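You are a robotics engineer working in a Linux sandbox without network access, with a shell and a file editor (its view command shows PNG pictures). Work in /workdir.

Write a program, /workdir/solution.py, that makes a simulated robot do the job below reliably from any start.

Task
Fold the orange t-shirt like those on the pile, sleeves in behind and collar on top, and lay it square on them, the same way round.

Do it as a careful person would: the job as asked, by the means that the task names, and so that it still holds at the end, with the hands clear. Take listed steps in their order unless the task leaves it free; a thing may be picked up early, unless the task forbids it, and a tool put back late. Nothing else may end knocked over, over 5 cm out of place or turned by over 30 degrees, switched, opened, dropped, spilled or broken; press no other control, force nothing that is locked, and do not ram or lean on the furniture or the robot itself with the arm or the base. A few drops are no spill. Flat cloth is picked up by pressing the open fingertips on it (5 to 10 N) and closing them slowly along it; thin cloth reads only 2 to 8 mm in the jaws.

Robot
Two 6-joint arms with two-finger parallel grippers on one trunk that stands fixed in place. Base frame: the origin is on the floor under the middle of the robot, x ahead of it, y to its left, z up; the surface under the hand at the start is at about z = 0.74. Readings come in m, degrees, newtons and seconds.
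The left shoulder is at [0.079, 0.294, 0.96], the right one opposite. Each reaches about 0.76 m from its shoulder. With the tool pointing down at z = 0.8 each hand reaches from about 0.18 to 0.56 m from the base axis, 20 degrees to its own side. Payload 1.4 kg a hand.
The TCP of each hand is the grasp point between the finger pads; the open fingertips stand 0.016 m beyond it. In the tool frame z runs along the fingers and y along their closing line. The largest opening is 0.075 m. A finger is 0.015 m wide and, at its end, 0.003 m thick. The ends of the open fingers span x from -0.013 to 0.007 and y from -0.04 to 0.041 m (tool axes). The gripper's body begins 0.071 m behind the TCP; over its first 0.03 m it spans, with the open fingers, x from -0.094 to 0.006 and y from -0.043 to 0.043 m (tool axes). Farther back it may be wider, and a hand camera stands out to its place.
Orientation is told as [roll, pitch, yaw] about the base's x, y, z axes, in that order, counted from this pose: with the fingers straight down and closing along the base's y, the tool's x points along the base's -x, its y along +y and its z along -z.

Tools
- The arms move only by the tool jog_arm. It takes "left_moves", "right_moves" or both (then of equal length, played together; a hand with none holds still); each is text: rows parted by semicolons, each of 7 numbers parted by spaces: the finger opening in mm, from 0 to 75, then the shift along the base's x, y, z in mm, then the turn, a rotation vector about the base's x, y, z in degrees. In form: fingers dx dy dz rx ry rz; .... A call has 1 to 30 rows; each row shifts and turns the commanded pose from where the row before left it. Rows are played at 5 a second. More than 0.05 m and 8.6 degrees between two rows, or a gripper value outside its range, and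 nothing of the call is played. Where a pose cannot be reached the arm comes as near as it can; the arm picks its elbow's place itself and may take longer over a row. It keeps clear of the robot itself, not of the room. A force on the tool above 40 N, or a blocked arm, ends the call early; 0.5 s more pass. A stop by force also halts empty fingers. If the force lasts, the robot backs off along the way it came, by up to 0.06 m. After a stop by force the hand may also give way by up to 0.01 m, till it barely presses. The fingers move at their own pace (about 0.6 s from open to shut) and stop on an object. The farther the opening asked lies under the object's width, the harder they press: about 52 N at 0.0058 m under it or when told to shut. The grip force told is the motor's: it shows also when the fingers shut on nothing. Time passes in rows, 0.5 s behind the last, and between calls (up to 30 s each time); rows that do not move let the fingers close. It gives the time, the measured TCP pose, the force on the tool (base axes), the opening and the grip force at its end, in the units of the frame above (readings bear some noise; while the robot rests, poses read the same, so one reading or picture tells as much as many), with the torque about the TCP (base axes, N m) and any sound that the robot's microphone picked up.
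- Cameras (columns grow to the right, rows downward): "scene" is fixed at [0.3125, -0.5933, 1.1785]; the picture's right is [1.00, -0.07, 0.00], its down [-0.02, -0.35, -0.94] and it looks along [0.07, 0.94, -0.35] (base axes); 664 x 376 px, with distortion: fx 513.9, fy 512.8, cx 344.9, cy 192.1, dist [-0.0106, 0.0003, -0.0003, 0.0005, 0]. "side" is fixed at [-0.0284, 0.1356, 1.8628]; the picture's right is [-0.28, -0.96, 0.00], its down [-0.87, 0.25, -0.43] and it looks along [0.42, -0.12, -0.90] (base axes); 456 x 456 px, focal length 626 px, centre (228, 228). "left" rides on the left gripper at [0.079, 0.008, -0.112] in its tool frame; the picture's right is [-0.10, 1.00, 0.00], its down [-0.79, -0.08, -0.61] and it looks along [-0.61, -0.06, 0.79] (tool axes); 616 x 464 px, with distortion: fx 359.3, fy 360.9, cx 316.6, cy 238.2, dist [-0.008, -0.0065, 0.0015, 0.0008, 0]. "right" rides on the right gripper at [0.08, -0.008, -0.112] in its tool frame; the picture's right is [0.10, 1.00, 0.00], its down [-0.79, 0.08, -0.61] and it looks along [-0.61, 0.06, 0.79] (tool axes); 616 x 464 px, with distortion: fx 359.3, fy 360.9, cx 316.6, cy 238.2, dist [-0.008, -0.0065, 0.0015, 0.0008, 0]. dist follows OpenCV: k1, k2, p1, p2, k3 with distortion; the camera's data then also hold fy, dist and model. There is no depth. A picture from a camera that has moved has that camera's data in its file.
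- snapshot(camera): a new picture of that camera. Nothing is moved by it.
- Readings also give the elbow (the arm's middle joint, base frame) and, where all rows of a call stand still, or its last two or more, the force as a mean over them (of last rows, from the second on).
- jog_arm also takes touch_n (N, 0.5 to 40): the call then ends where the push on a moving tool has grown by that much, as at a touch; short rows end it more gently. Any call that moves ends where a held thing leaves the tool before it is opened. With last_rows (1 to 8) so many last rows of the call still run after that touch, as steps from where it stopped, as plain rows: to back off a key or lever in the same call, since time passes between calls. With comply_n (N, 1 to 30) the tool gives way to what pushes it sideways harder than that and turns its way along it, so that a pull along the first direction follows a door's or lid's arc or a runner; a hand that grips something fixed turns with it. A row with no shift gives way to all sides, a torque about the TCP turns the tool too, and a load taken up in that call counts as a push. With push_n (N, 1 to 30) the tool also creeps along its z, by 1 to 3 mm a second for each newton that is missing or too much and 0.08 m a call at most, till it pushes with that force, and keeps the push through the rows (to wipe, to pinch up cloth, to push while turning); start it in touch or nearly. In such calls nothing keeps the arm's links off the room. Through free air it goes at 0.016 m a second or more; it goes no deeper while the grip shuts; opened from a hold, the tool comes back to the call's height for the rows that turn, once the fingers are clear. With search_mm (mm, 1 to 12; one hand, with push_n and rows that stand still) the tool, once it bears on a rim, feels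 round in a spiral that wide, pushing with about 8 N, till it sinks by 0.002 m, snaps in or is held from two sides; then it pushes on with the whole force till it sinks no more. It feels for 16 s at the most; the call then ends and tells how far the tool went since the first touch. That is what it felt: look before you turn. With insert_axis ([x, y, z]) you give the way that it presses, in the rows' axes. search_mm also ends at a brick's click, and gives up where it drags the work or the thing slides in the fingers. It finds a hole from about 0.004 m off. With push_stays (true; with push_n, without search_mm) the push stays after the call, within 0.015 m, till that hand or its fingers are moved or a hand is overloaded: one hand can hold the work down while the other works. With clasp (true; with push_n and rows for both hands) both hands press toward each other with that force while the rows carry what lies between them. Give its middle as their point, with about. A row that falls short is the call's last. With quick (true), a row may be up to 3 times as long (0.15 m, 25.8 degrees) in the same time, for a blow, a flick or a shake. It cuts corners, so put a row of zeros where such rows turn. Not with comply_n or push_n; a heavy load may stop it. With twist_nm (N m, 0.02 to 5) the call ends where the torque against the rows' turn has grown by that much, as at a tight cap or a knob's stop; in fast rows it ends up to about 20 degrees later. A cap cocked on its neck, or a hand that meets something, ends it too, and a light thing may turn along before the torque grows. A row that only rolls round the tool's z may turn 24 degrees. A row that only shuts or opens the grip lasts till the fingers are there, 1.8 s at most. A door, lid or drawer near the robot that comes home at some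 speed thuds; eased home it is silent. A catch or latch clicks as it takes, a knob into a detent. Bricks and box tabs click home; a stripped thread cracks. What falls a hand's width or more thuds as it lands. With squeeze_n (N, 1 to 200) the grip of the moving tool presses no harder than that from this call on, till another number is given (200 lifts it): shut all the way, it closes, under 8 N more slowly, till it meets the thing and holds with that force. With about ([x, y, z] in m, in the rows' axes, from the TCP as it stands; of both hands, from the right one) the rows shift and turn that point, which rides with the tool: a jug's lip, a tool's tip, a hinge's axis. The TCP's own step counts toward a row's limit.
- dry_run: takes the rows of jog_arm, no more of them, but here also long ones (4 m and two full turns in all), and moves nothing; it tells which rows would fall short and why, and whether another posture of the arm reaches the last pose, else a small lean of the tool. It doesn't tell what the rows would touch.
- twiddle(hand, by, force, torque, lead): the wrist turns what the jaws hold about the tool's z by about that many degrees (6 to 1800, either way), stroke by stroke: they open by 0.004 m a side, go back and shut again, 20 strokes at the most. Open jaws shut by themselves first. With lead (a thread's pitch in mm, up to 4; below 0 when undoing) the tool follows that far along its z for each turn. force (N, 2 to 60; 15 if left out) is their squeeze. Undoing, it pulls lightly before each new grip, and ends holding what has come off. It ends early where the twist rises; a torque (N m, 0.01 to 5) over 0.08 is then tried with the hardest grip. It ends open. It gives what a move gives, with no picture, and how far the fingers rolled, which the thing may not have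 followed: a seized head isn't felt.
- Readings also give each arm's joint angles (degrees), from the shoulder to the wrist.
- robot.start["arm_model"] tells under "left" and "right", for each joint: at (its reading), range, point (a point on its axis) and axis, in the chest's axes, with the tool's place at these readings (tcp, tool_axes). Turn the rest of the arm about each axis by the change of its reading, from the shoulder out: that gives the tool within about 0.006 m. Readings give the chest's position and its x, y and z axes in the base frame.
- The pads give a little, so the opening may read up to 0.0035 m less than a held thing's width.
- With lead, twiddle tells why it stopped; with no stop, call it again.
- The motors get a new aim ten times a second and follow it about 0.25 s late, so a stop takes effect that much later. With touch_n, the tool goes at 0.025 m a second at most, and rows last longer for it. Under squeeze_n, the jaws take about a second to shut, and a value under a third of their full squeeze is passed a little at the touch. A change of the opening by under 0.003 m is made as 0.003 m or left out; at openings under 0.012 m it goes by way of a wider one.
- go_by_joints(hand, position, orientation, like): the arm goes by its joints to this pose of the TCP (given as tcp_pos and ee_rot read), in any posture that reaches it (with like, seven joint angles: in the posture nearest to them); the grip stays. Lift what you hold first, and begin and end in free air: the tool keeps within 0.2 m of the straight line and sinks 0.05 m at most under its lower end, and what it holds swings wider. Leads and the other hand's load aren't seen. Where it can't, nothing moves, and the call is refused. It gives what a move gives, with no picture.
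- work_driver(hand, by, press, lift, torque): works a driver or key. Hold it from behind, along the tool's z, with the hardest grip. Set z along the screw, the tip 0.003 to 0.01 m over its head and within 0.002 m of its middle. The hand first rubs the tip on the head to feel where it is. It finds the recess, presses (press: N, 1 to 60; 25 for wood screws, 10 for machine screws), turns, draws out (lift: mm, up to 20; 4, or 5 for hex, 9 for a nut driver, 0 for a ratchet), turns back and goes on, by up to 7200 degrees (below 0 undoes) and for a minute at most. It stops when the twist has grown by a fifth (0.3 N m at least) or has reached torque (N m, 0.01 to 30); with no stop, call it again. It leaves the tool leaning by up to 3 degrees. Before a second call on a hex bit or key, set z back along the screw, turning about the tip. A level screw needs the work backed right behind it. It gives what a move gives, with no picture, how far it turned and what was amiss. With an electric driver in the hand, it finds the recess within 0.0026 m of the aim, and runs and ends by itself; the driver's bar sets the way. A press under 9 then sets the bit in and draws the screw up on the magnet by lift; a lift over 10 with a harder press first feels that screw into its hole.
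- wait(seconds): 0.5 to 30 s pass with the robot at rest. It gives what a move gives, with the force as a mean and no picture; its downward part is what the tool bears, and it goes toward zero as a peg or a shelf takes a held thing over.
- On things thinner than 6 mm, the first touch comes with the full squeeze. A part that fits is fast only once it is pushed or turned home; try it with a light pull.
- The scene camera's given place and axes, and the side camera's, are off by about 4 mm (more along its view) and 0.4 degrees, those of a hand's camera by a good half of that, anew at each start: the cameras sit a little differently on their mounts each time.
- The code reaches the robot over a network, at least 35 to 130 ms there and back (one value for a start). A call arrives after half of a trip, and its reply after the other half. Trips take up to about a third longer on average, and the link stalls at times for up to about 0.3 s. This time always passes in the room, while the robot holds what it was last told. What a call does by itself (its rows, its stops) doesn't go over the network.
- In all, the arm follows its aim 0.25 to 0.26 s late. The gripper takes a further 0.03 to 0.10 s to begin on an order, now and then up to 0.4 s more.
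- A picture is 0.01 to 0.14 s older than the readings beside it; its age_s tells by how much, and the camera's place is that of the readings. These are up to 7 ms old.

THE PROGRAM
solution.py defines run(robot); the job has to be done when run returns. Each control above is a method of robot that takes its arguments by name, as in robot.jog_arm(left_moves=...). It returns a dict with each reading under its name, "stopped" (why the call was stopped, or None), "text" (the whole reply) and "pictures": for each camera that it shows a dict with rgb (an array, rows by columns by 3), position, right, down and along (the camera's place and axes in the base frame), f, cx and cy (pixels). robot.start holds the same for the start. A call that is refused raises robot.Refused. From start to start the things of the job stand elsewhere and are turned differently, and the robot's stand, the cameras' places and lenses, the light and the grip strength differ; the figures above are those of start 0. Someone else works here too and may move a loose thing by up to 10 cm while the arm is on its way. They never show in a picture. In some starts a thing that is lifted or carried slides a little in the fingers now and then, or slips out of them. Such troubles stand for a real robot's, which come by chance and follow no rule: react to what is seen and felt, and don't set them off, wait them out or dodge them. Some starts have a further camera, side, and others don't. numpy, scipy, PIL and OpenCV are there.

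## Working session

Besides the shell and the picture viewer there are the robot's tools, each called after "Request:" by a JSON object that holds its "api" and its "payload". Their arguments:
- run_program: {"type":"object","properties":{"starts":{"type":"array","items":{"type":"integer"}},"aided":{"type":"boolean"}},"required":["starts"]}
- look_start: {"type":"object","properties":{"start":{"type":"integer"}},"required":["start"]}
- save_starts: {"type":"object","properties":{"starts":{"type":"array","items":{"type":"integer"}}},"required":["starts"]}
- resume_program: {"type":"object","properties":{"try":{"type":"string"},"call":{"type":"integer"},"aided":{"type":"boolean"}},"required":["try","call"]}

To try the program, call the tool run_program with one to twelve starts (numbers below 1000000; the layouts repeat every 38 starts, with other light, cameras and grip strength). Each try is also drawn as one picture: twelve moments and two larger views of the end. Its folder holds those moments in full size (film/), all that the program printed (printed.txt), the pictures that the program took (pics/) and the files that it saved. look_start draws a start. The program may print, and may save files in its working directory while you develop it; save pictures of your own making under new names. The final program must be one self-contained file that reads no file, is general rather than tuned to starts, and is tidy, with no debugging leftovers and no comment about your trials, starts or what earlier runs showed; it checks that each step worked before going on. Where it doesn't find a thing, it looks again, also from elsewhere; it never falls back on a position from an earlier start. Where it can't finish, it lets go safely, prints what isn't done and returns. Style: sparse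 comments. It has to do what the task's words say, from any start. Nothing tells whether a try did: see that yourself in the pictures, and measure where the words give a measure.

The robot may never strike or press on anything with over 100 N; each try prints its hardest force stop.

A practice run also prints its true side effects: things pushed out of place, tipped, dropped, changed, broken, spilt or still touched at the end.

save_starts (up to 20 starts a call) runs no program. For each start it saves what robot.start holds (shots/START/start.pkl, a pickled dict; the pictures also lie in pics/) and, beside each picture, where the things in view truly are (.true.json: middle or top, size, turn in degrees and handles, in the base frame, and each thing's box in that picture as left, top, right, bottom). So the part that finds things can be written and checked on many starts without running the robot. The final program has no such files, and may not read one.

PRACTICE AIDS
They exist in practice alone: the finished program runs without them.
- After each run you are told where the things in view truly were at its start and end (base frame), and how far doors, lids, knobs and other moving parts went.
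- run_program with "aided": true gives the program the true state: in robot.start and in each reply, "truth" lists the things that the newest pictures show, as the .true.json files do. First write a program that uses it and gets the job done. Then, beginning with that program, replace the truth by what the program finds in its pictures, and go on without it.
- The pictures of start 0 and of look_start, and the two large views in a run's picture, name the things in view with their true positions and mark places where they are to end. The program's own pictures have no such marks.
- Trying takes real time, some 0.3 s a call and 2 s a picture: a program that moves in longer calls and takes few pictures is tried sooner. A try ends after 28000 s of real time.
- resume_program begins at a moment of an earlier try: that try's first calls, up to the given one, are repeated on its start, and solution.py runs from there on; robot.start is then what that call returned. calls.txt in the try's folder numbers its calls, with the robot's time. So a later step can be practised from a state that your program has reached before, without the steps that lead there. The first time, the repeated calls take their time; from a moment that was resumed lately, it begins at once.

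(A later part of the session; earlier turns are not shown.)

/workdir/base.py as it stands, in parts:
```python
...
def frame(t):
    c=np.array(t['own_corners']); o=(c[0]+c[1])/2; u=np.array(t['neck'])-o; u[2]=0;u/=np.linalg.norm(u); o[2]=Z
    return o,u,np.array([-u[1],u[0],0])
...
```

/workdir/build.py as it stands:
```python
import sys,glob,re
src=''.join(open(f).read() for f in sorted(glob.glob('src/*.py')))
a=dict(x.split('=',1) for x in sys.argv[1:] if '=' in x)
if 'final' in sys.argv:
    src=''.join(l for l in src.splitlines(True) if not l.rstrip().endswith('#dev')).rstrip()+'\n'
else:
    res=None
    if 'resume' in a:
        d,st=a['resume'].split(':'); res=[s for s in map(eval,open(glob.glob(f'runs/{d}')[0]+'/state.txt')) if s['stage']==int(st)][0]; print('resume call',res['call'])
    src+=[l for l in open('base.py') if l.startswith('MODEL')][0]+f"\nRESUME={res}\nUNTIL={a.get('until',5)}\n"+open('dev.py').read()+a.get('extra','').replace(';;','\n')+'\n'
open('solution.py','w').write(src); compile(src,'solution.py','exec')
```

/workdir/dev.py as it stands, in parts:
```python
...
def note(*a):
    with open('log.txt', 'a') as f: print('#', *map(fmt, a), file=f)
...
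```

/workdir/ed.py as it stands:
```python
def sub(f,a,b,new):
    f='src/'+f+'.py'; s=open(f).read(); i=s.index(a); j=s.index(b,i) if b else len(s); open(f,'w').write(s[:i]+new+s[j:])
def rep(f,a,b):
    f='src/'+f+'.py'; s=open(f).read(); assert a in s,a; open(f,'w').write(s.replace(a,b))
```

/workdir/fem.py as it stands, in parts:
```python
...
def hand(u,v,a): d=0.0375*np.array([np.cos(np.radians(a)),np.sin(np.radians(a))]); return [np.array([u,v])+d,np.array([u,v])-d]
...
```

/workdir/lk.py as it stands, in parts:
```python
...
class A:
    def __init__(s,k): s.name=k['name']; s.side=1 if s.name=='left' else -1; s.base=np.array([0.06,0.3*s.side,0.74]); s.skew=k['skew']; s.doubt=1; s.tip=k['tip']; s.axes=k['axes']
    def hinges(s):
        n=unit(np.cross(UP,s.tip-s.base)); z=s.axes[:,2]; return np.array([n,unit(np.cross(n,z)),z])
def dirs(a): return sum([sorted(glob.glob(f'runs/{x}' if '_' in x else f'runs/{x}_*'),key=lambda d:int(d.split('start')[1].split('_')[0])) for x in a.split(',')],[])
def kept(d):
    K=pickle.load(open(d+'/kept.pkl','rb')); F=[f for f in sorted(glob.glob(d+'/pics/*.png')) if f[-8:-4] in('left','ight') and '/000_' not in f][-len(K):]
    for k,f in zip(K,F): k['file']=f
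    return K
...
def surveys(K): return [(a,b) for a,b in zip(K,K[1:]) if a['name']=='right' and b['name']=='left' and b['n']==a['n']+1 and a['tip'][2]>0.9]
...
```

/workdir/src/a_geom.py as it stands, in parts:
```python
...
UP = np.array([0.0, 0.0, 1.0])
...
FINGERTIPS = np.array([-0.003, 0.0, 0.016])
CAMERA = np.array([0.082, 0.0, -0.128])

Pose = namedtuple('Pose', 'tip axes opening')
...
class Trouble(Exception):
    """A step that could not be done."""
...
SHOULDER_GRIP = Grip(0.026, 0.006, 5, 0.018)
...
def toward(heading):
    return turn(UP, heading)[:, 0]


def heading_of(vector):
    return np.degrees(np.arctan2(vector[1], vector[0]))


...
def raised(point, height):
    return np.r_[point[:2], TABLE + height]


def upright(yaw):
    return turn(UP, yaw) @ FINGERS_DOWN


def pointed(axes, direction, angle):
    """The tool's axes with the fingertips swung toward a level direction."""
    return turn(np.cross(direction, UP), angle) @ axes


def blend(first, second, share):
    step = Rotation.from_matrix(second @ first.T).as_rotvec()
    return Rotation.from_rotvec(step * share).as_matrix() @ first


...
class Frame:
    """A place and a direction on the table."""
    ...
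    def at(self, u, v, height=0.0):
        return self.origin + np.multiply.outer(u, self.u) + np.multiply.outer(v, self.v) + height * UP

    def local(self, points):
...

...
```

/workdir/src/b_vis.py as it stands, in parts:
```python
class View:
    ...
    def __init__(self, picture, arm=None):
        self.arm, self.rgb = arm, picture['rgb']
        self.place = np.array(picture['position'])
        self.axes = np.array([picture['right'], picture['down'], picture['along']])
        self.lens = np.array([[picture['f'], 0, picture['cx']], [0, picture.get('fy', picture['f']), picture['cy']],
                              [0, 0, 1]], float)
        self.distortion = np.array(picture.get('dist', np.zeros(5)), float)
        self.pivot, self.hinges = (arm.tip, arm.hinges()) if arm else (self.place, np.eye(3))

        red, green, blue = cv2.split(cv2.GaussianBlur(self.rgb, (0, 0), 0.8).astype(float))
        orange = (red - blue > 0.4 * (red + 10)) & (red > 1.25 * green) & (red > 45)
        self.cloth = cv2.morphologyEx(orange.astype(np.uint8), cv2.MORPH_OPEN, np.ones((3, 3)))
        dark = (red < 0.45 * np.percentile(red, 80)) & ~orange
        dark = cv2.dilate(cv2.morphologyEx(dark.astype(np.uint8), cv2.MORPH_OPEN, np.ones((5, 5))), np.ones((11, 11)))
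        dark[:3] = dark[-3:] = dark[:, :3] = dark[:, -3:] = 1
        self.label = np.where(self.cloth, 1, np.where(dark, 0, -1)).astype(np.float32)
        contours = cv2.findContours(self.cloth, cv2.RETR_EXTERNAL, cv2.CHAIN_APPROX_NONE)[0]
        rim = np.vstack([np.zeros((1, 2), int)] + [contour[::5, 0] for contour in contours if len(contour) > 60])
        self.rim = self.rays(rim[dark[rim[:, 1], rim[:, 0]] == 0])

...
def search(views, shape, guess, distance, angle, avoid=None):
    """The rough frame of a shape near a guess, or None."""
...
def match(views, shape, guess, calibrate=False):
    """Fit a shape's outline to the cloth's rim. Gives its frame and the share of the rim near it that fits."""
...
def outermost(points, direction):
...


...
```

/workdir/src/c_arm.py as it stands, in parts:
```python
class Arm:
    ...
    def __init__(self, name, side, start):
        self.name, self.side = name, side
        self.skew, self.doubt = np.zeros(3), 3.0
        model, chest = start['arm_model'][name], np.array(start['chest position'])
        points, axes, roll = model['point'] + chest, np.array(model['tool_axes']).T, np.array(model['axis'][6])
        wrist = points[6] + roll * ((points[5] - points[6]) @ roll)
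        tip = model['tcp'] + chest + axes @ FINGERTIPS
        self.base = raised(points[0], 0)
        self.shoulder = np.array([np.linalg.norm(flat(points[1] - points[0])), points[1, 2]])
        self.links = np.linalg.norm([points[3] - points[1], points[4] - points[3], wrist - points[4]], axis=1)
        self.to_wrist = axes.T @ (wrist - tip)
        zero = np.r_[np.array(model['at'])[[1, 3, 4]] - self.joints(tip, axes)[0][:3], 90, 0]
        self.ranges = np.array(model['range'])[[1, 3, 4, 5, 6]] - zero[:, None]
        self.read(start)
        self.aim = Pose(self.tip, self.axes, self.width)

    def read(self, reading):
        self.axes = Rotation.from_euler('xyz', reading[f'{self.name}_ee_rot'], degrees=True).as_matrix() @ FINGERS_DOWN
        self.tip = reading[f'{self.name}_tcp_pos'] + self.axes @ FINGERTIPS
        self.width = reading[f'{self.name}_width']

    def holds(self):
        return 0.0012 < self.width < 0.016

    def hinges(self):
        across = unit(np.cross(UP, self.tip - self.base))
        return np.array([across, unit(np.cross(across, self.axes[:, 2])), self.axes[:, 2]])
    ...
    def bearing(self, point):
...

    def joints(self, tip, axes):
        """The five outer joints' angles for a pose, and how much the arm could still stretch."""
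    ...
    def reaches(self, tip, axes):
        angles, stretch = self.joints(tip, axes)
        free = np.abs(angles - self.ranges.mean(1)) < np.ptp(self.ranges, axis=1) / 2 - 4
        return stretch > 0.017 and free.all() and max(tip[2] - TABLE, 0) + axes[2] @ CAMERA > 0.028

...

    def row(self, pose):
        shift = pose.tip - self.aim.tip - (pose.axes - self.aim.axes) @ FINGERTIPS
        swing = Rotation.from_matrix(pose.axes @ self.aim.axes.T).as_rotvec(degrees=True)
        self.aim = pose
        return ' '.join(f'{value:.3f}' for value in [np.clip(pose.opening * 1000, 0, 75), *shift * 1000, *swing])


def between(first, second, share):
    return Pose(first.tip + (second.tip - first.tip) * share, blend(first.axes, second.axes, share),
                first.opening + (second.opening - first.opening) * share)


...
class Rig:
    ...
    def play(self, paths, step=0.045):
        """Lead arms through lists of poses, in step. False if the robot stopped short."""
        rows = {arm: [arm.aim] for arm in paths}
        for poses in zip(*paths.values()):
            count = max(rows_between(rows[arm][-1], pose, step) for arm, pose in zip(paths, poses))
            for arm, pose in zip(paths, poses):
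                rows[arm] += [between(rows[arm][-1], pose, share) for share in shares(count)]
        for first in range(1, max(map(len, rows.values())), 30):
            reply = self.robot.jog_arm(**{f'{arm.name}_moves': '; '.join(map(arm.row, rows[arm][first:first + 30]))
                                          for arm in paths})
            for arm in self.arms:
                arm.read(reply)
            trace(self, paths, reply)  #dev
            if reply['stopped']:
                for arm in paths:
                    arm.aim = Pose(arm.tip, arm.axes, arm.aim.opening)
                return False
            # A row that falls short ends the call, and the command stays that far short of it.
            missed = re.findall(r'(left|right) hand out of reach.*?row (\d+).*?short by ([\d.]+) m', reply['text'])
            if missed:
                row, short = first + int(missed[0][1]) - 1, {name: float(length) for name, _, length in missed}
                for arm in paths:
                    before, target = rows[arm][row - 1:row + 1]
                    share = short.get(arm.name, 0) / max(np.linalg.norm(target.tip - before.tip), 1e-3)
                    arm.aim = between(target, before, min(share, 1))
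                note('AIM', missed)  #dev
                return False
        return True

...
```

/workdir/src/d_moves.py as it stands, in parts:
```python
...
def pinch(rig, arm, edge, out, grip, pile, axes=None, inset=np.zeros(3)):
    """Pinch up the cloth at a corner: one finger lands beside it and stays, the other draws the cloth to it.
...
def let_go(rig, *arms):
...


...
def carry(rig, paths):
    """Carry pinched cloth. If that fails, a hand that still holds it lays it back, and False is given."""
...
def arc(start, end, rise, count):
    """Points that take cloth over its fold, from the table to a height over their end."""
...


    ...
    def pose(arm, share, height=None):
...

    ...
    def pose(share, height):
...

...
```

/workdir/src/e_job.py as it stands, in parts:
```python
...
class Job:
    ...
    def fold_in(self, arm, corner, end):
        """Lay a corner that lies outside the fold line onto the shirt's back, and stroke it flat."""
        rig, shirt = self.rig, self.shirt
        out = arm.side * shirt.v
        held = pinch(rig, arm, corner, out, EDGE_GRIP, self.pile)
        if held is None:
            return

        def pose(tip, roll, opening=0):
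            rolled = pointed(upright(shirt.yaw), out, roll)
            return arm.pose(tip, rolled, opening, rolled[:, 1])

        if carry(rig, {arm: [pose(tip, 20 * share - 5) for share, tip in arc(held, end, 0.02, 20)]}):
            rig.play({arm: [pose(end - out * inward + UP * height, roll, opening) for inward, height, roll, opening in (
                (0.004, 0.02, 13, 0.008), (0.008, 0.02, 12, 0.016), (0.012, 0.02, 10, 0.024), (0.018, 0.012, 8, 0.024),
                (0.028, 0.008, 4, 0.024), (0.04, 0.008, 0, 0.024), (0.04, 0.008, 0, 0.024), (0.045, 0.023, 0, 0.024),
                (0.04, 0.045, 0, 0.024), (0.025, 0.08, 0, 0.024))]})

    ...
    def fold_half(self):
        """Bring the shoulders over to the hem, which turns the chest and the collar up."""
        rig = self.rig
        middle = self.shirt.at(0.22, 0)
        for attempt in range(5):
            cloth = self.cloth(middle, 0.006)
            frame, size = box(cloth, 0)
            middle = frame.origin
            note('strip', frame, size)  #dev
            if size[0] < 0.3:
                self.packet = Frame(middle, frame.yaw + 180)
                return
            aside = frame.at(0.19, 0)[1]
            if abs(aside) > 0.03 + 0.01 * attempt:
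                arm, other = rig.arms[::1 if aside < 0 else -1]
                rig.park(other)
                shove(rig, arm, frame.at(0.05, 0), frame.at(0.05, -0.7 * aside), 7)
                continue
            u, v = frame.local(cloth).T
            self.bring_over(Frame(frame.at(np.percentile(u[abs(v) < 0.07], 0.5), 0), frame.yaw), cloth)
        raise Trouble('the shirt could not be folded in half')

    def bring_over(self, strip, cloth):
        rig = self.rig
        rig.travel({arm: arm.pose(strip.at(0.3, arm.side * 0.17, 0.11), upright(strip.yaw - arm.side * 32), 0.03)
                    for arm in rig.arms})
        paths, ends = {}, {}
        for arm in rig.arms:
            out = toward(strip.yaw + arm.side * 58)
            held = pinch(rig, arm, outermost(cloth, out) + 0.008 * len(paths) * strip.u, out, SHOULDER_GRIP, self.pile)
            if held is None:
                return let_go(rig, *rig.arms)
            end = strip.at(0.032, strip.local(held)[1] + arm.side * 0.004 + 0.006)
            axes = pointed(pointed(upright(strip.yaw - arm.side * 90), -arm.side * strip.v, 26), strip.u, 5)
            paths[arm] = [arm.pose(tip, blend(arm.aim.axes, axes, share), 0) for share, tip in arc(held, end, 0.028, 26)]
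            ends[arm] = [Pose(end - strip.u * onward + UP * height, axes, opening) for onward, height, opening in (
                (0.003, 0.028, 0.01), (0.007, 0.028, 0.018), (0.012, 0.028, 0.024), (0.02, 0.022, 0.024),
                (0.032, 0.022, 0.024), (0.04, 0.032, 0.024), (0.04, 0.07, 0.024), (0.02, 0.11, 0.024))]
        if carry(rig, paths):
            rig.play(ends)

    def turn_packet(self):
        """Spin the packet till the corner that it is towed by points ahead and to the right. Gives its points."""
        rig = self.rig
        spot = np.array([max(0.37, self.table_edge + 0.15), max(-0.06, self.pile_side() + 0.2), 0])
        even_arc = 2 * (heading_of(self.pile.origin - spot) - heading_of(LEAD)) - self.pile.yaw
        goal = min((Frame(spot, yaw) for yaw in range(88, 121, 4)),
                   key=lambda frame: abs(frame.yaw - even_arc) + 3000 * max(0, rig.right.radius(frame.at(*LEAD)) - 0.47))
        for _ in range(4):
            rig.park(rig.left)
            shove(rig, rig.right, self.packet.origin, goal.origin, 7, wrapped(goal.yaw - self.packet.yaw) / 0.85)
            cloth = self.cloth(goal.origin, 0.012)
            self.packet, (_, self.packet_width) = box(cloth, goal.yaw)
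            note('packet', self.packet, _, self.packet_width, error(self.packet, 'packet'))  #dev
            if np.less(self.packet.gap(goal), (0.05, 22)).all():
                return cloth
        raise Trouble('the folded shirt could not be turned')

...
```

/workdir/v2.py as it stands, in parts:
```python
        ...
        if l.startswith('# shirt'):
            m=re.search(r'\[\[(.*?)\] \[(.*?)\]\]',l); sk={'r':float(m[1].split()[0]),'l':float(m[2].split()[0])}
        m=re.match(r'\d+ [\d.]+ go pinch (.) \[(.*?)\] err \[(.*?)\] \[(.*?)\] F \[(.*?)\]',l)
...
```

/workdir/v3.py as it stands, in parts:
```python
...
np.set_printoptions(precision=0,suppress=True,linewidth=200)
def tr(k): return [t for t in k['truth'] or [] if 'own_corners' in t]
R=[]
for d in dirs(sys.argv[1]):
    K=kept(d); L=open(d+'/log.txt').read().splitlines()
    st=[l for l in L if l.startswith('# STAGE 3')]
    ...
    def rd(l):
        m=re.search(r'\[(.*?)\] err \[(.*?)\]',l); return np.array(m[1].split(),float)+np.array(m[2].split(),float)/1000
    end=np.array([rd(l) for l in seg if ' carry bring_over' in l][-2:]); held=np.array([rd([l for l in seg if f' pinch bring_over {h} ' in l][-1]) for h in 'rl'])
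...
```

```bash
cd /workdir && cat > v4.py <<'E'
from lk import *
import re
np.set_printoptions(precision=0,suppress=True,linewidth=200)
def tr(k): return [t for t in k['truth'] or [] if 'own_corners' in t]
for d in dirs(sys.argv[1]):
    K=kept(d); L=open(d+'/log.txt').read().splitlines()
    st=[l for l in L if l.startswith('# STAGE')]
    if len(st)<2: continue
    n1,n2=(int(s.split()[4]) for s in st[:2]); seg=L[L.index(st[0]):L.index(st[1])]
    t0=eval(st[0][st[0].index('{'):]); c=np.array(t0['own_corners']); o=(c[0]+c[1])/2; f=Frame(o,heading_of(t0['neck']-o))
    S=[p for p in surveys(K) if n1<p[0]['n']<=n2]
    necks=[f.local(np.array(tr(p[0])[0]['neck']))[1]*1000 for p in S]
    pr={h:np.array(re.search(r'\[(.*?)\]',[l for l in seg if l.startswith('# profile '+h)][-1])[1].split(),float)*1000 for h in 'rl'}
    sk=re.search(r'\[\[(.*?)\] \[(.*?)\]\]',[l for l in L if l.startswith('# shirt')][-1])
    t=tr(S[-1][0])[0]; sl=f.local(np.array(t['own_corners']))*1000
    print(d[5:].replace('_start',':').ljust(7),'neck',np.array(necks),'R',pr['r'],'L',pr['l'],'sk',np.array(sk[1].split(),float),np.array(sk[2].split(),float),'own',*sl)
E
python3 v4.py 044,045
```

```text
044:4   neck [ -5.  16.  16.  20. -31.] R [85. 87. 82. 73. 74.] L [101.  96.  89.  73.  68.] sk [1. 1. 6.] [4. 2. 7.] own [ 20. -15.] [28. 35.] [354. -57.] [347.  26.]
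044:13  neck [-5. -6. -6. -5. -6.] R [84. 77. 71. 76. 84.] L [89. 90. 94. 92. 92.] sk [-3.  0. -5.] [ 1. -1.  0.] own [ -4. -22.] [8. 4.] [334. -68.] [322.  43.]
044:15  neck [-2.  2.  2.  3.  2.] R [99. 98. 96. 89. 92.] L [95. 97. 99. 98. 98.] sk [ 2. -2. -1.] [ 1. -2.  1.] own [  5. -37.] [ 3. 13.] [331. -73.] [334.  40.]
044:16  neck [-17. -20. -20. -16. -12.] R [ 89.  81.  87. 102. 113.] L [ 91. 103. 102. 107. 109.] sk [-4. -1. -3.] [-1.  1.  2.] own [-42. -63.] [-22.   9.] [305. -70.] [283.  68.]
044:17  neck [ -2.  17.  17.  22. -68.] R [82. 91. 94. 87. 92.] L [ 48. 101.  86.  62.  40.] sk [ 0. -0. -1.] [2. 0. 4.] own [ 30. -33.] [66. 42.] [341. -72.] [365. -25.]
044:18  neck [-4. -6. -6. -5. -7.] R [91. 90. 94. 89. 93.] L [90. 96. 98. 92. 90.] sk [-2. -0.  4.] [ 0.  1. -0.] own [  3. -31.] [12. 22.] [333. -63.] [331.  41.]
044:19  neck [-5. 15. 15. 22. 24.] R [102.  94.  71.  67.  68.] L [82. 87. 92. 92. 94.] sk [ 2. -1. -3.] [-0.  2.  1.] own [  4. -51.] [-3.  9.] [326. -55.] [323.  55.]
044:21  neck [-0. -2. -2.  1.  4.  8.] R [107. 106.  94.  92.  99.] L [67. 74. 94. 96. 97.] sk [ 1.  2. -0.] [-5.  1.  1.] own [  6. -37.] [ 5. 41.] [328. -57.] [329.  49.]
044:23  neck [-4. -7. -7. -3. -5.] R [87. 89. 88. 89. 94.] L [92. 93. 90. 88. 88.] sk [-0.  1. -3.] [-1.  1. -1.] own [ -2. -23.] [ 5. 19.] [333. -73.] [329.  28.]
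044:24  neck [ 0. -1. -1.  2.  3.] R [90. 95. 96. 93. 95.] L [91. 91. 90. 87. 83.] sk [ 2.  2. -4.] [-1. -1.  2.] own [  4. -31.] [ 4. 15.] [330. -67.] [332.  30.]
044:36  neck [ -0.   3.   3.   6. -53.] R [ 97. 105.  99.  97. 102.] L [93. 87. 81. 64. 52.] sk [ 3. -0. -1.] [2. 1. 0.] own [ 27. -26.] [35. 38.] [340. -86.] [358.  -3.]
045:4   neck [ -5.  -7.  -7.  -4. -44.] R [89. 93. 88. 85. 85.] L [100.  91.  92.  78.  74.] sk [1. 1. 5.] [4. 2. 7.] own [ 13. -16.] [25. 30.] [347. -68.] [341.  24.]
045:16  neck [-14. -15. -15. -11.  -9.] R [92. 79. 69. 78. 85.] L [ 91.  93.  93.  95. 100.] sk [-4. -3. -4.] [0. 1. 1.] own [ -8. -17.] [-7. 11.] [323. -66.] [309.  65.]
045:17  neck [ -3.  -3.  -3.   0. -29.] R [88. 87. 86. 87. 88.] L [90. 88. 85. 74. 72.] sk [-2. -0. -2.] [ 3. -0.  1.] own [ 12. -18.] [19. 15.] [345. -77.] [349.  27.]
045:21  neck [-2. -4. -4.  0.  3.] R [91. 92. 92. 86. 93.] L [82. 84. 80. 82. 78.] sk [1. 1. 1.] [-5.  2.  0.] own [ -8. -26.] [-2. -9.] [319. -85.] [328.  57.]
045:25  neck [-1. 21. 21. 23. 24.] R [96. 94. 92. 77. 74.] L [84. 90. 92. 91. 91.] sk [ 2.  2. -1.] [ 0. -1.  3.] own [ 19. -36.] [11.  8.] [337. -51.] [329.  56.]
045:26  neck [-4. 23. 23. 27. 31.] R [89. 88. 82. 72. 73.] L [79. 84. 90. 93. 96.] sk [ 4. -2.  1.] [-5.  2. -0.] own [ 13. -34.] [13. -1.] [330. -47.] [331.  63.]
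045:28  neck [ -2.  -4.  -4.  -1. -34.] R [85. 89. 94. 95. 98.] L [99. 93. 84. 74. 69.] sk [-0.  0. -1.] [2. 0. 3.] own [  5. -14.] [30. 45.] [329. -74.] [339.  -1.]
045:29  neck [-4. 25. 25. 27. 29.] R [92. 89. 82. 71. 73.] L [88. 88. 87. 86. 84.] sk [ 3. -2. -4.] [-3.  2.  3.] own [ 13. -35.] [-2. -4.] [332. -65.] [340.  66.]
045:30  neck [-4. -6. -6. -3. -2.] R [87. 87. 88. 89. 90.] L [87. 94. 94. 94. 95.] sk [-6. -2. -0.] [-3. -0. -1.] own [ -4. -13.] [ 6. 10.] [335. -57.] [321.  43.]
045:32  neck [-10. -11. -11.  -9. -32.] R [ 90.  89.  90.  89. 100.] L [95. 96. 88. 80. 77.] sk [-3. -2.  3.] [ 3. -1. -3.] own [  8. -16.] [27. 23.] [337. -76.] [342.  11.]
```

```bash
cd /workdir && cat > v2.py <<'E'
import glob,re,numpy as np
from scipy.spatial.transform import Rotation as R
np.set_printoptions(precision=2,suppress=True,linewidth=200)
X=[]
for f in sorted(glob.glob('runs/03[2389]_*/log.txt')+glob.glob('runs/04[45]_*/log.txt')):
    L=open(f).read().splitlines(); sk=None
    for i,l in enumerate(L):
        if l.startswith('# shirt'):
            m=re.search(r'\[\[(.*?)\] \[(.*?)\]\]',l); sk={'r':np.array(m[1].split(),float),'l':np.array(m[2].split(),float)}
        m=re.match(r'\d+ [\d.]+ go pinch (.) \[(.*?)\] err \[(.*?)\] \[(.*?)\] F \[(.*?)\]',l)
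        if m and sk:
            a,e,r,F=(np.array(m[k].split(),float) for k in (2,3,4,5))
            if a[2]<0.739:
                ax=R.from_euler('xyz',r,degrees=True).as_matrix()@np.diag([-1,1,-1.]); s=1 if m[1]=='l' else -1
                o=a[:2]-[0.06,0.3*s]; rad=np.linalg.norm(o); o/=rad
                X.append((a[2]*1000+e[2]-740,ax[:2,2]@o,rad,sk[m[1]][0],F[2],abs(ax[2,0]),ax[:2,2]@[-o[1],o[0]],sk[m[1]][1],s))
X=np.array(X); z,sl,rad,sk,F,xz,side,sk2,s=X.T; print(len(X))
for name,A in dict(a=[1+0*z,sl,sk*sl],b=[1+0*z,sl,sk*sl,sk],c=[1+0*z,sl,sk*sl,sk,rad,sk*rad],d=[1+0*z,xz,sk*(rad-0.3)],e=[1+0*z,xz,sk*sl,sk*(rad-0.3),sk,side*sk2]).items():
    A=np.array(A).T; c=np.linalg.lstsq(A,z,rcond=None)[0]; r=z-A@c; print(name,c,'sd',r.std().round(2),[r[(rad>a)&(rad<b)].std().round(1) for a,b in((0,.35),(.35,.55),(.55,1))])
for a,b in((0,.35),(.35,.48),(.48,.57),(.57,1)):
    m=(rad>a)&(rad<b); print(a,b,m.sum(),'lean',np.degrees(np.arcsin(sl[m].mean())).round(),'fit',np.polyfit(sk[m],z[m],1),'sd',z[m].std().round(1))
E
python3 v2.py; grep -E 'fold_in' runs/045_start29/log.txt runs/045_start4/log.txt runs/045_start30/log.txt | grep -v pinch | cut -c9-140
```

```text
442
a [ 1.65 13.48  3.6 ] sd 2.25 [np.float64(1.1), np.float64(2.7), np.float64(2.4)]
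b [ 1.55 13.57  4.03 -0.27] sd 2.16 [np.float64(1.0), np.float64(2.6), np.float64(2.3)]
c [ 2.64 14.99  4.61  0.18 -3.12 -1.28] sd 2.13 [np.float64(0.9), np.float64(2.6), np.float64(2.3)]
d [ 0.23 15.61  4.71] sd 2.62 [np.float64(0.9), np.float64(2.9), np.float64(3.0)]
e [ 0.14 15.74  4.3  -0.87 -0.2   1.42] sd 1.77 [np.float64(0.9), np.float64(1.7), np.float64(2.2)]
0 0.35 132 lean -3.0 fit [-0.37  1.31] sd 1.4
0.35 0.48 130 lean 2.0 fit [-0.17  1.39] sd 2.2
0.48 0.57 45 lean 8.0 fit [-0.11  4.13] sd 2.6
0.57 1 135 lean 39.0 fit [ 2.43 10.55] sd 6.9
_start29/log.txt:44 68.7 carry fold_in r [0.564 0.054 0.760] err [ 0  3 15] [-19 -46  15] F [0 0 1] w 0.0025
_start29/log.txt:45 71.4 fold_in fold_side r [0.563 0.079 0.820] err [  0   3 -14] [ -1 -45   2] F [-1 -1  0] w 0.0241
_start29/log.txt:74 116.5 carry fold_in l [0.569 -0.038 0.760] err [-4  4  0] [ 21 -46 -11] F [-6  7  1] w 0.0028
_start29/log.txt:75 119.2 fold_in fold_side l [0.571 -0.063 0.820] err [ -1  -3 -18] [  1 -46   4] F [-2  1 -2] w 0.0244
_start4/log.txt:49 68.7 carry fold_in r [0.565 0.059 0.760] err [ 2  5 17] [-20 -48  16] F [1 1 3] w 0.0022
_start4/log.txt:50 71.4 fold_in fold_side r [0.565 0.084 0.820] err [  1   2 -11] [ -1 -46   2] F [-2 -2 -2] w 0.0243
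_start4/log.txt:81 116.7 carry fold_in l [0.567 -0.051 0.760] err [-1  2  7] [ 21 -47 -14] F [-2  3  1] w 0.0024
_start4/log.txt:82 119.3 fold_in fold_side l [0.567 -0.076 0.820] err [ -1  -3 -14] [  1 -46   1] F [ 4 -4 -1] w 0.024
_start30/log.txt:49 70.0 carry fold_in r [0.567 0.054 0.760] err [-2  0  7] [-20 -45  16] F [-2 -1  1] w 0.0025
_start30/log.txt:50 72.6 fold_in fold_side r [0.566 0.079 0.820] err [  0   4 -15] [ -1 -46   2] F [ 2  1 -1] w 0.024
_start30/log.txt:80 118.6 carry fold_in l [0.564 -0.049 0.760] err [-2  1  6] [ 20 -45 -14] F [-4  4  2] w 0.0027
_start30/log.txt:81 121.2 fold_in fold_side l [0.565 -0.074 0.820] err [ 2 -9 -7] [  0 -47   1] F [ 3 -5  0] w 0.0238
```

```bash
cd /workdir && cp -r src src_045 && cat > p.py <<'E'
from ed import *
rep('a_geom', "CAMERA = np", "WRIST_LEVER = 0.206\nCAMERA = np")
rep('c_arm', """        self.aim = Pose(self.tip, self.axes, self.width)

    def read""", """        self.assume(Pose(self.tip, self.axes, self.width))

    def read""")
rep('c_arm', """        self.tip = reading[f'{self.name}_tcp_pos'] + self.axes @ FINGERTIPS
        self.width = reading[f'{self.name}_width']
""", """        self.tip = reading[f'{self.name}_tcp_pos'] + self.axes @ FINGERTIPS
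        self.tip += self.drift(self.tip, self.axes)
        self.width = reading[f'{self.name}_width']

    def drift(self, tip, axes):
        \"\"\"How far the true fingertips lie from their reading, which is right only for an upright hand.\"\"\"
        return np.radians(self.skew[0]) * WRIST_LEVER * np.cross(toward(self.bearing(tip) + 90), axes[:, 2] + UP)
""")
rep('c_arm', "angles, stretch = self.joints(tip, axes)", "angles, stretch = self.joints(tip - self.drift(tip, axes), axes)")
sub('c_arm', "    def row(self, pose):", "\n\ndef between", '''    def assume(self, pose):
        self.aim, self.command = pose, pose.tip - pose.axes @ FINGERTIPS - self.drift(pose.tip, pose.axes)

    def row(self, pose):
        last, swing = self.command, Rotation.from_matrix(pose.axes @ self.aim.axes.T).as_rotvec(degrees=True)
        self.assume(pose)
        values = [np.clip(pose.opening * 1000, 0, 75), *(self.command - last) * 1000, *swing]
        return ' '.join(f'{value:.3f}' for value in values)
''')
rep('c_arm', "arm.aim = Pose(arm.tip, arm.axes, arm.aim.opening)", "arm.assume(Pose(arm.tip, arm.axes, arm.aim.opening))")
rep('c_arm', "arm.aim = between(target, before, min(share, 1))", "arm.assume(between(target, before, min(share, 1)))")
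rep('b_vis', "        self.place = np.array(picture['position'])\n", "        self.place = np.array(picture['position']) + (arm.drift(arm.tip, arm.axes) if arm else 0)\n")
rep('e_job', """                (0.004, 0.02, 13, 0.008), (0.008, 0.02, 12, 0.016), (0.012, 0.02, 10, 0.024), (0.018, 0.012, 8, 0.024),
                (0.028, 0.008, 4, 0.024), (0.04, 0.008, 0, 0.024), (0.04, 0.008, 0, 0.024), (0.045, 0.023, 0, 0.024),
                (0.04, 0.045, 0, 0.024), (0.025, 0.08, 0, 0.024))]})""", """                (0.004, 0.023, 13, 0.008), (0.008, 0.023, 12, 0.016), (0.012, 0.023, 10, 0.024), (0.018, 0.019, 8, 0.024),
                (0.028, 0.017, 4, 0.024), (0.04, 0.017, 0, 0.024), (0.045, 0.03, 0, 0.024), (0.04, 0.05, 0, 0.024),
                (0.025, 0.085, 0, 0.024))]})""")
rep('e_job', "arc(held, end, 0.02, 20)", "arc(held, end, 0.023, 20)")
sub('e_job', "            u, v = frame.local(cloth).T\n            self.bring_over", "        raise Trouble('the shirt could not be folded in half')", """            u, v = frame.local(cloth).T
            hem = np.percentile(u[abs(v) < 0.07], 0.5)
            self.bring_over(Frame(frame.at(hem, v[abs(u - hem - 0.05) < 0.03].mean()), frame.yaw), cloth)
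""")
sub('e_job', "        paths, ends = {}, {}\n", "\n    def turn_packet", """        for arm in rig.arms:
            out = toward(strip.yaw + arm.side * 58)
            if pinch(rig, arm, outermost(cloth, out), out, SHOULDER_GRIP, self.pile) is None:
                return let_go(rig, *rig.arms)
        # Each hand goes to its mirror image across the fold, or the cloth would slew the lower half round.
        strip = Frame(strip.origin, heading_of(rig.right.tip + rig.left.tip - 2 * strip.origin))
        held = strip.local(np.array([arm.tip for arm in rig.arms]))
        note('held', strip, held)  #dev
        paths, ends = {}, {}
        for arm, (u, v) in zip(rig.arms, held):
            end = strip.at(0.032 + held[:, 0].mean() - u, v + arm.side * 0.004)
            axes = pointed(pointed(upright(strip.yaw - arm.side * 90), -arm.side * strip.v, 26), strip.u, 5)
            paths[arm] = [arm.pose(tip, blend(arm.aim.axes, axes, share), 0)
                          for share, tip in arc(raised(arm.aim.tip, 0), end, 0.028, 26)]
            ends[arm] = [Pose(end - strip.u * onward + UP * height, axes, opening) for onward, height, opening in (
                (0.003, 0.028, 0.01), (0.007, 0.028, 0.018), (0.012, 0.028, 0.024), (0.02, 0.024, 0.024),
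                (0.032, 0.024, 0.024), (0.04, 0.034, 0.024), (0.04, 0.07, 0.024), (0.02, 0.11, 0.024))]
        if carry(rig, paths):
            rig.play(ends)
""")
E
python3 p.py; sed -i "s/    def hinges(s):/    def drift(s,tip,axes): return np.radians(s.skew[0])*WRIST_LEVER*np.cross(toward(heading_of(tip-s.base)+90),axes[:,2]+UP)\n    def hinges(s):/" lk.py; python3 build.py; cat mock2.py | head -40; python3 mock2.py 4 21 | tail
```

```text
import sys,os,numpy as np,cv2,time
from scipy.spatial.transform import Rotation as Rot
import base
from vis0 import load,frame,proj
src=open('solution.py').read()
MOUNT={'left':([0.079,0.008,-0.112],[[-0.10,1,0],[-0.79,-0.08,-0.61],[-0.61,-0.06,0.79]]),'right':([0.08,-0.008,-0.112],[[0.10,1,0],[-0.79,0.08,-0.61],[-0.61,0.06,0.79]])}
def one(n):
    g={}; exec(compile(src,'solution.py','exec'),g); F=g['Frame']
    d,sh,p=load(n); o,u,v=frame(sh)
    W=dict(f=F(o,g['heading_of'](u)),o=g['SHIRT'].outline.copy(),pile=F(np.array(p[0]['centre']),p[0]['yaw']+90) if p else F(np.array([0.44,-0.45,0]),5),h=0.003)
    def after(obj,name,fn):
        old=getattr(obj,name) if not isinstance(obj,dict) else obj[name]
        def new(*a,**k): r=old(*a,**k); fn(*a,**k); return r
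        obj.__setitem__(name,new) if isinstance(obj,dict) else setattr(obj,name,new)
    after(g,'drag',lambda rig,s,goal:W.update(f=goal))
    def hem(job,arm,c): m=(W['o'][:,0]<0.1)&(W['o'][:,1]*arm.side>0.09); W['o'][m,1]=0.09*arm.side
    def sl(job,arm,c,e): m=(W['o'][:,1]*arm.side>0.09); W['o'][m,1]=0.092*arm.side; W['o'][m,0]=np.minimum(W['o'][m,0]*1.06,0.428)
    after(g['Job'],'fold_hem',hem); after(g['Job'],'fold_in',sl)
    after(g['Job'],'bring_over',lambda *a:W.update(f=F(W['f'].at(0.11,0),180+W['f'].yaw),o=np.array([(-.11,-.095),(-.11,.095),(.11,.088),(.11,-.088)]),h=0.012))
    def sv(rig,arm,a,b,force,spin=0): W['f']=F(W['f'].origin+b-a,W['f'].yaw+spin*0.88)
    after(g,'shove',sv); after(g['Job'],'tow',lambda *a:W.update(f=W['pile'],h=0.05))
    class Mock:
        class Refused(Exception): pass
        def __init__(s):
            s.start=d; s.st=dict(d); s.K=base.reachers(s); s.t=0; s.n=0; s.pics=0; s.said=set()
            s.p={h:np.array(d[h+'_tcp_pos']) for h in('left','right')}; s.R={h:base.eul(d[h+'_ee_rot']) for h in s.p}
        def warn(s,*a):
            who=[sys._getframe(i).f_code.co_name for i in (4,5,6)]; k=(a[0],s.n)
            if k not in s.said: s.said.add(k); print(' ',n,s.n,who,*a)
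        def jog_arm(s,**kw):
            s.n+=1
            for h in s.p:
                if h+'_moves' not in kw: continue
                rows=kw[h+'_moves'].split(';'); assert len(rows)<=30
                for i,r in enumerate(rows):
                    r=np.array(r.split(),float); assert np.linalg.norm(r[1:4])<=50.0 and np.linalg.norm(r[4:])<=8.6,(s.n,i,r)
                    s.p[h]=s.p[h]+r[1:4]/1000; s.R[h]=Rot.from_rotvec(r[4:],degrees=True).as_matrix()@s.R[h]
                    sl=s.K[h].slack(s.p[h],s.R[h])
                    if sl<0: s.warn('slack',h,i,round(sl,1),s.p[h].round(3),s.K[h].joints(s.p[h],s.R[h])[0].round())
                    c=s.p[h]+s.R[h]@[0.08,0,-0.112]; over=np.abs(W['pile'].local(c)).max()<0.14
  4 81 ['go', 'pinch', 'bring_over'] camera right 9 [ 0.53  -0.165  0.762]
  4 83 ['pinch', 'bring_over', 'new'] camera right 0 [ 0.529 -0.164  0.762]
4 sim 208 calls 132 pics 48 cpu 4 []
  21 81 ['go', 'pinch', 'bring_over'] camera right 9 [ 0.53  -0.166  0.762]
  21 83 ['pinch', 'bring_over', 'new'] camera right 0 [ 0.529 -0.164  0.762]
21 sim 211 calls 132 pics 48 cpu 4 []
```

Request:
{"api": "run_program", "payload": {"starts": [4,17,21,32,19,16,25,26,28,29,36,31], "aided": true}}

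```text
start 4: the program ran to its end; ended at 244 s after 162 calls; force stops 0; side effects: none; picture: runs/046_start4/film.png
truly, at the start (base frame, m): orange t-shirt middle [0.538, -0.002, 0.742], its own corners (two of the hem, then the upper outer ends) [[0.315, -0.179, 0.742], [0.299, 0.154, 0.742], [0.641, 0.256, 0.743], [0.665, -0.248, 0.743]], the middle of its top edge [0.741, 0.008, 0.742], 100% lying open; folded orange t-shirt middle [0.452, -0.438, 0.771], turned -91.0 degrees; folded orange t-shirt middle [0.462, -0.436, 0.75], turned -93.0 degrees
truly, at the end (base frame, m): orange t-shirt middle [0.458, -0.437, 0.793], its own corners (two of the hem, then the upper outer ends) [[0.56, -0.434, 0.79], [0.545, -0.496, 0.79], [0.481, -0.437, 0.786], [0.457, -0.408, 0.787]], the middle of its top edge [0.558, -0.432, 0.793], 31% lying open; folded orange t-shirt middle [0.45, -0.442, 0.771], turned -89.0 degrees; folded orange t-shirt middle [0.462, -0.436, 0.75], turned -93.0 degrees

start 17: the program ran to its end; ended at 338 s after 237 calls; force stops 0; side effects: none; picture: runs/046_start17/film.png
truly, at the start (base frame, m): orange t-shirt middle [0.425, 0.001, 0.742], its own corners (two of the hem, then the upper outer ends) [[0.191, -0.162, 0.742], [0.197, 0.171, 0.742], [0.544, 0.251, 0.743], [0.536, -0.253, 0.743]], the middle of its top edge [0.628, -0.003, 0.742], 100% lying open; folded orange t-shirt middle [0.493, -0.475, 0.771], turned -63.0 degrees; folded orange t-shirt middle [0.499, -0.47, 0.75], turned -66.0 degrees
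truly, at the end (base frame, m): orange t-shirt middle [0.497, -0.478, 0.793], its own corners (two of the hem, then the upper outer ends) [[0.574, -0.409, 0.79], [0.601, -0.457, 0.791], [0.511, -0.476, 0.786], [0.474, -0.451, 0.789]], the middle of its top edge [0.592, -0.431, 0.79], 30% lying open; folded orange t-shirt middle [0.493, -0.475, 0.771], turned -64.0 degrees; folded orange t-shirt middle [0.5, -0.47, 0.75], turned -66.0 degrees

start 21: the program ran to its end; ended at 266 s after 173 calls; force stops 0; side effects: none; picture: runs/046_start21/film.png
truly, at the start (base frame, m): orange t-shirt middle [0.475, -0.065, 0.742], its own corners (two of the hem, then the upper outer ends) [[0.252, -0.242, 0.742], [0.236, 0.091, 0.742], [0.578, 0.193, 0.743], [0.602, -0.311, 0.743]], the middle of its top edge [0.678, -0.055, 0.742], 100% lying open; folded orange t-shirt middle [0.333, -0.47, 0.771], turned -98.0 degrees; folded orange t-shirt middle [0.343, -0.474, 0.75], turned -100.0 degrees
truly, at the end (base frame, m): orange t-shirt middle [0.325, -0.47, 0.794], its own corners (two of the hem, then the upper outer ends) [[0.423, -0.451, 0.796], [0.421, -0.465, 0.793], [0.336, -0.409, 0.791], [0.357, -0.52, 0.795]], the middle of its top edge [0.43, -0.49, 0.794], 26% lying open; folded orange t-shirt middle [0.333, -0.471, 0.771], turned -98.0 degrees; folded orange t-shirt middle [0.343, -0.474, 0.75], turned -100.0 degrees

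start 32: the program ran to its end; ended at 270 s after 179 calls; force stops 0; side effects: none; picture: runs/046_start32/film.png
truly, at the start (base frame, m): orange t-shirt middle [0.448, -0.113, 0.742], its own corners (two of the hem, then the upper outer ends) [[0.197, -0.248, 0.742], [0.24, 0.082, 0.742], [0.594, 0.123, 0.743], [0.529, -0.378, 0.743]], the middle of its top edge [0.649, -0.139, 0.742], 100% lying open; folded orange t-shirt middle [0.429, -0.522, 0.771], turned -64.0 degrees; folded orange t-shirt middle [0.436, -0.517, 0.75], turned -66.0 degrees
truly, at the end (base frame, m): orange t-shirt middle [0.436, -0.522, 0.792], its own corners (two of the hem, then the upper outer ends) [[0.508, -0.459, 0.791], [0.527, -0.497, 0.79], [0.463, -0.493, 0.786], [0.478, -0.522, 0.799]], the middle of its top edge [0.537, -0.49, 0.792], 29% lying open; folded orange t-shirt middle [0.429, -0.522, 0.771], turned -64.0 degrees; folded orange t-shirt middle [0.436, -0.517, 0.75], turned -66.0 degrees

start 19: the program ran to its end; ended at 272 s after 172 calls; force stops 0; side effects: none; picture: runs/046_start19/film.png
truly, at the start (base frame, m): orange t-shirt middle [0.477, 0.115, 0.742], its own corners (two of the hem, then the upper outer ends) [[0.288, -0.099, 0.742], [0.214, 0.226, 0.742], [0.532, 0.387, 0.743], [0.645, -0.105, 0.743]], the middle of its top edge [0.675, 0.161, 0.742], 100% lying open; folded orange t-shirt middle [0.398, -0.341, 0.771], turned -87.0 degrees; folded orange t-shirt middle [0.409, -0.336, 0.75], turned -89.0 degrees
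truly, at the end (base frame, m): orange t-shirt middle [0.396, -0.337, 0.795], its own corners (two of the hem, then the upper outer ends) [[0.5, -0.312, 0.796], [0.505, -0.366, 0.797], [0.41, -0.319, 0.792], [0.393, -0.31, 0.788]], the middle of its top edge [0.496, -0.352, 0.8], 29% lying open; folded orange t-shirt middle [0.398, -0.342, 0.771], turned -87.0 degrees; folded orange t-shirt middle [0.409, -0.336, 0.75], turned -89.0 degrees

start 16: the program ran to its end; ended at 246 s after 162 calls; force stops 0; side effects: none; picture: runs/046_start16/film.png
truly, at the start (base frame, m): orange t-shirt middle [0.466, 0.088, 0.742], its own corners (two of the hem, then the upper outer ends) [[0.206, -0.03, 0.742], [0.271, 0.297, 0.742], [0.628, 0.313, 0.743], [0.529, -0.182, 0.743]], the middle of its top edge [0.665, 0.048, 0.742], 100% lying open; folded orange t-shirt middle [0.415, -0.417, 0.771], turned -88.0 degrees; folded orange t-shirt middle [0.425, -0.412, 0.75], turned -90.0 degrees
truly, at the end (base frame, m): orange t-shirt middle [0.407, -0.419, 0.794], its own corners (two of the hem, then the upper outer ends) [[0.5, -0.387, 0.791], [0.499, -0.414, 0.791], [0.409, -0.387, 0.793], [0.428, -0.454, 0.794]], the middle of its top edge [0.515, -0.407, 0.786], 27% lying open; folded orange t-shirt middle [0.415, -0.418, 0.771], turned -88.0 degrees; folded orange t-shirt middle [0.425, -0.412, 0.75], turned -90.0 degrees

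start 25: the program ran to its end; ended at 254 s after 159 calls; force stops 0; side effects: none; picture: runs/046_start25/film.png
truly, at the start (base frame, m): orange t-shirt middle [0.478, -0.026, 0.742], its own corners (two of the hem, then the upper outer ends) [[0.264, -0.214, 0.742], [0.232, 0.117, 0.742], [0.568, 0.236, 0.743], [0.616, -0.267, 0.743]], the middle of its top edge [0.68, -0.007, 0.742], 100% lying open; folded orange t-shirt middle [0.356, -0.413, 0.771], turned -91.0 degrees; folded orange t-shirt middle [0.366, -0.411, 0.75], turned -94.0 degrees
truly, at the end (base frame, m): orange t-shirt middle [0.363, -0.415, 0.793], its own corners (two of the hem, then the upper outer ends) [[0.443, -0.381, 0.79], [0.452, -0.44, 0.791], [0.377, -0.395, 0.792], [0.399, -0.442, 0.795]], the middle of its top edge [0.469, -0.414, 0.779], 29% lying open; folded orange t-shirt middle [0.353, -0.416, 0.771], turned -92.0 degrees; folded orange t-shirt middle [0.366, -0.412, 0.75], turned -94.0 degrees

start 26: the program ran to its end; ended at 251 s after 169 calls; force stops 0; side effects: none; picture: runs/046_start26/film.png
truly, at the start (base frame, m): orange t-shirt middle [0.504, -0.06, 0.742], its own corners (two of the hem, then the upper outer ends) [[0.282, -0.238, 0.742], [0.264, 0.094, 0.742], [0.605, 0.199, 0.743], [0.632, -0.305, 0.743]], the middle of its top edge [0.707, -0.049, 0.742], 100% lying open; folded orange t-shirt middle [0.381, -0.429, 0.771], turned -83.0 degrees; folded orange t-shirt middle [0.393, -0.419, 0.75], turned -85.0 degrees
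truly, at the end (base frame, m): orange t-shirt middle [0.381, -0.431, 0.794], its own corners (two of the hem, then the upper outer ends) [[0.467, -0.396, 0.794], [0.486, -0.44, 0.791], [0.362, -0.48, 0.792], [0.414, -0.455, 0.803]], the middle of its top edge [0.482, -0.414, 0.793], 28% lying open; folded orange t-shirt middle [0.381, -0.428, 0.771], turned -83.0 degrees; folded orange t-shirt middle [0.393, -0.419, 0.75], turned -85.0 degrees

start 28: the program ran to its end; ended at 279 s after 180 calls; force stops 0; side effects: none; picture: runs/046_start28/film.png
truly, at the start (base frame, m): orange t-shirt middle [0.496, -0.025, 0.742], its own corners (two of the hem, then the upper outer ends) [[0.286, -0.218, 0.742], [0.246, 0.113, 0.742], [0.58, 0.239, 0.743], [0.64, -0.262, 0.743]], the middle of its top edge [0.697, -0.001, 0.742], 100% lying open; folded orange t-shirt middle [0.425, -0.506, 0.771], turned -88.0 degrees; folded orange t-shirt middle [0.435, -0.502, 0.75], turned -91.0 degrees
truly, at the end (base frame, m): orange t-shirt middle [0.415, -0.5, 0.792], its own corners (two of the hem, then the upper outer ends) [[0.511, -0.468, 0.793], [0.517, -0.52, 0.791], [0.432, -0.473, 0.786], [0.43, -0.518, 0.792]], the middle of its top edge [0.523, -0.502, 0.79], 29% lying open; folded orange t-shirt middle [0.425, -0.507, 0.771], turned -88.0 degrees

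start 29: the program ran to its end; ended at 263 s after 168 calls; force stops 0; side effects: none; picture: runs/046_start29/film.png
truly, at the start (base frame, m): orange t-shirt middle [0.495, -0.045, 0.742], its own corners (two of the hem, then the upper outer ends) [[0.27, -0.22, 0.742], [0.258, 0.113, 0.742], [0.6, 0.212, 0.743], [0.619, -0.293, 0.743]], the middle of its top edge [0.698, -0.037, 0.742], 100% lying open; folded orange t-shirt middle [0.469, -0.443, 0.771], turned -75.0 degrees; folded orange t-shirt middle [0.478, -0.431, 0.75], turned -78.0 degrees
truly, at the end (base frame, m): orange t-shirt middle [0.477, -0.441, 0.793], its own corners (two of the hem, then the upper outer ends) [[0.529, -0.379, 0.79], [0.556, -0.415, 0.792], [0.5, -0.378, 0.794], [0.526, -0.465, 0.796]], the middle of its top edge [0.586, -0.418, 0.776], 29% lying open; folded orange t-shirt middle [0.468, -0.443, 0.771], turned -75.0 degrees; folded orange t-shirt middle [0.478, -0.431, 0.75], turned -78.0 degrees

start 36: the program ran to its end; ended at 270 s after 177 calls; force stops 0; side effects: none; picture: runs/046_start36/film.png
truly, at the start (base frame, m): orange t-shirt middle [0.431, 0.014, 0.742], its own corners (two of the hem, then the upper outer ends) [[0.186, -0.131, 0.742], [0.215, 0.201, 0.742], [0.568, 0.256, 0.743], [0.523, -0.247, 0.743]], the middle of its top edge [0.633, -0.004, 0.742], 100% lying open; folded orange t-shirt middle [0.384, -0.465, 0.771], turned -92.0 degrees; folded orange t-shirt middle [0.394, -0.463, 0.75], turned -94.0 degrees
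truly, at the end (base frame, m): orange t-shirt middle [0.386, -0.465, 0.794], its own corners (two of the hem, then the upper outer ends) [[0.469, -0.438, 0.79], [0.48, -0.519, 0.79], [0.408, -0.479, 0.786], [0.361, -0.45, 0.787]], the middle of its top edge [0.493, -0.471, 0.789], 29% lying open; folded orange t-shirt middle [0.384, -0.466, 0.771], turned -92.0 degrees; folded orange t-shirt middle [0.394, -0.463, 0.75], turned -94.0 degrees

start 31: the program ran to its end; ended at 288 s after 181 calls; force stops 0; side effects: none; picture: runs/046_start31/film.png
truly, at the start (base frame, m): orange t-shirt middle [0.503, 0.079, 0.742], its own corners (two of the hem, then the upper outer ends) [[0.295, -0.116, 0.742], [0.252, 0.214, 0.742], [0.585, 0.344, 0.743], [0.649, -0.157, 0.743]], the middle of its top edge [0.704, 0.105, 0.742], 100% lying open; folded orange t-shirt middle [0.438, -0.382, 0.771], turned -75.0 degrees; folded orange t-shirt middle [0.448, -0.369, 0.75], turned -78.0 degrees
truly, at the end (base frame, m): orange t-shirt middle [0.438, -0.38, 0.794], its own corners (two of the hem, then the upper outer ends) [[0.524, -0.333, 0.794], [0.542, -0.357, 0.792], [0.447, -0.403, 0.791], [0.473, -0.401, 0.797]], the middle of its top edge [0.539, -0.357, 0.795], 27% lying open; folded orange t-shirt middle [0.438, -0.382, 0.771], turned -75.0 degrees; folded orange t-shirt middle [0.448, -0.369, 0.75], turned -78.0 degrees
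```

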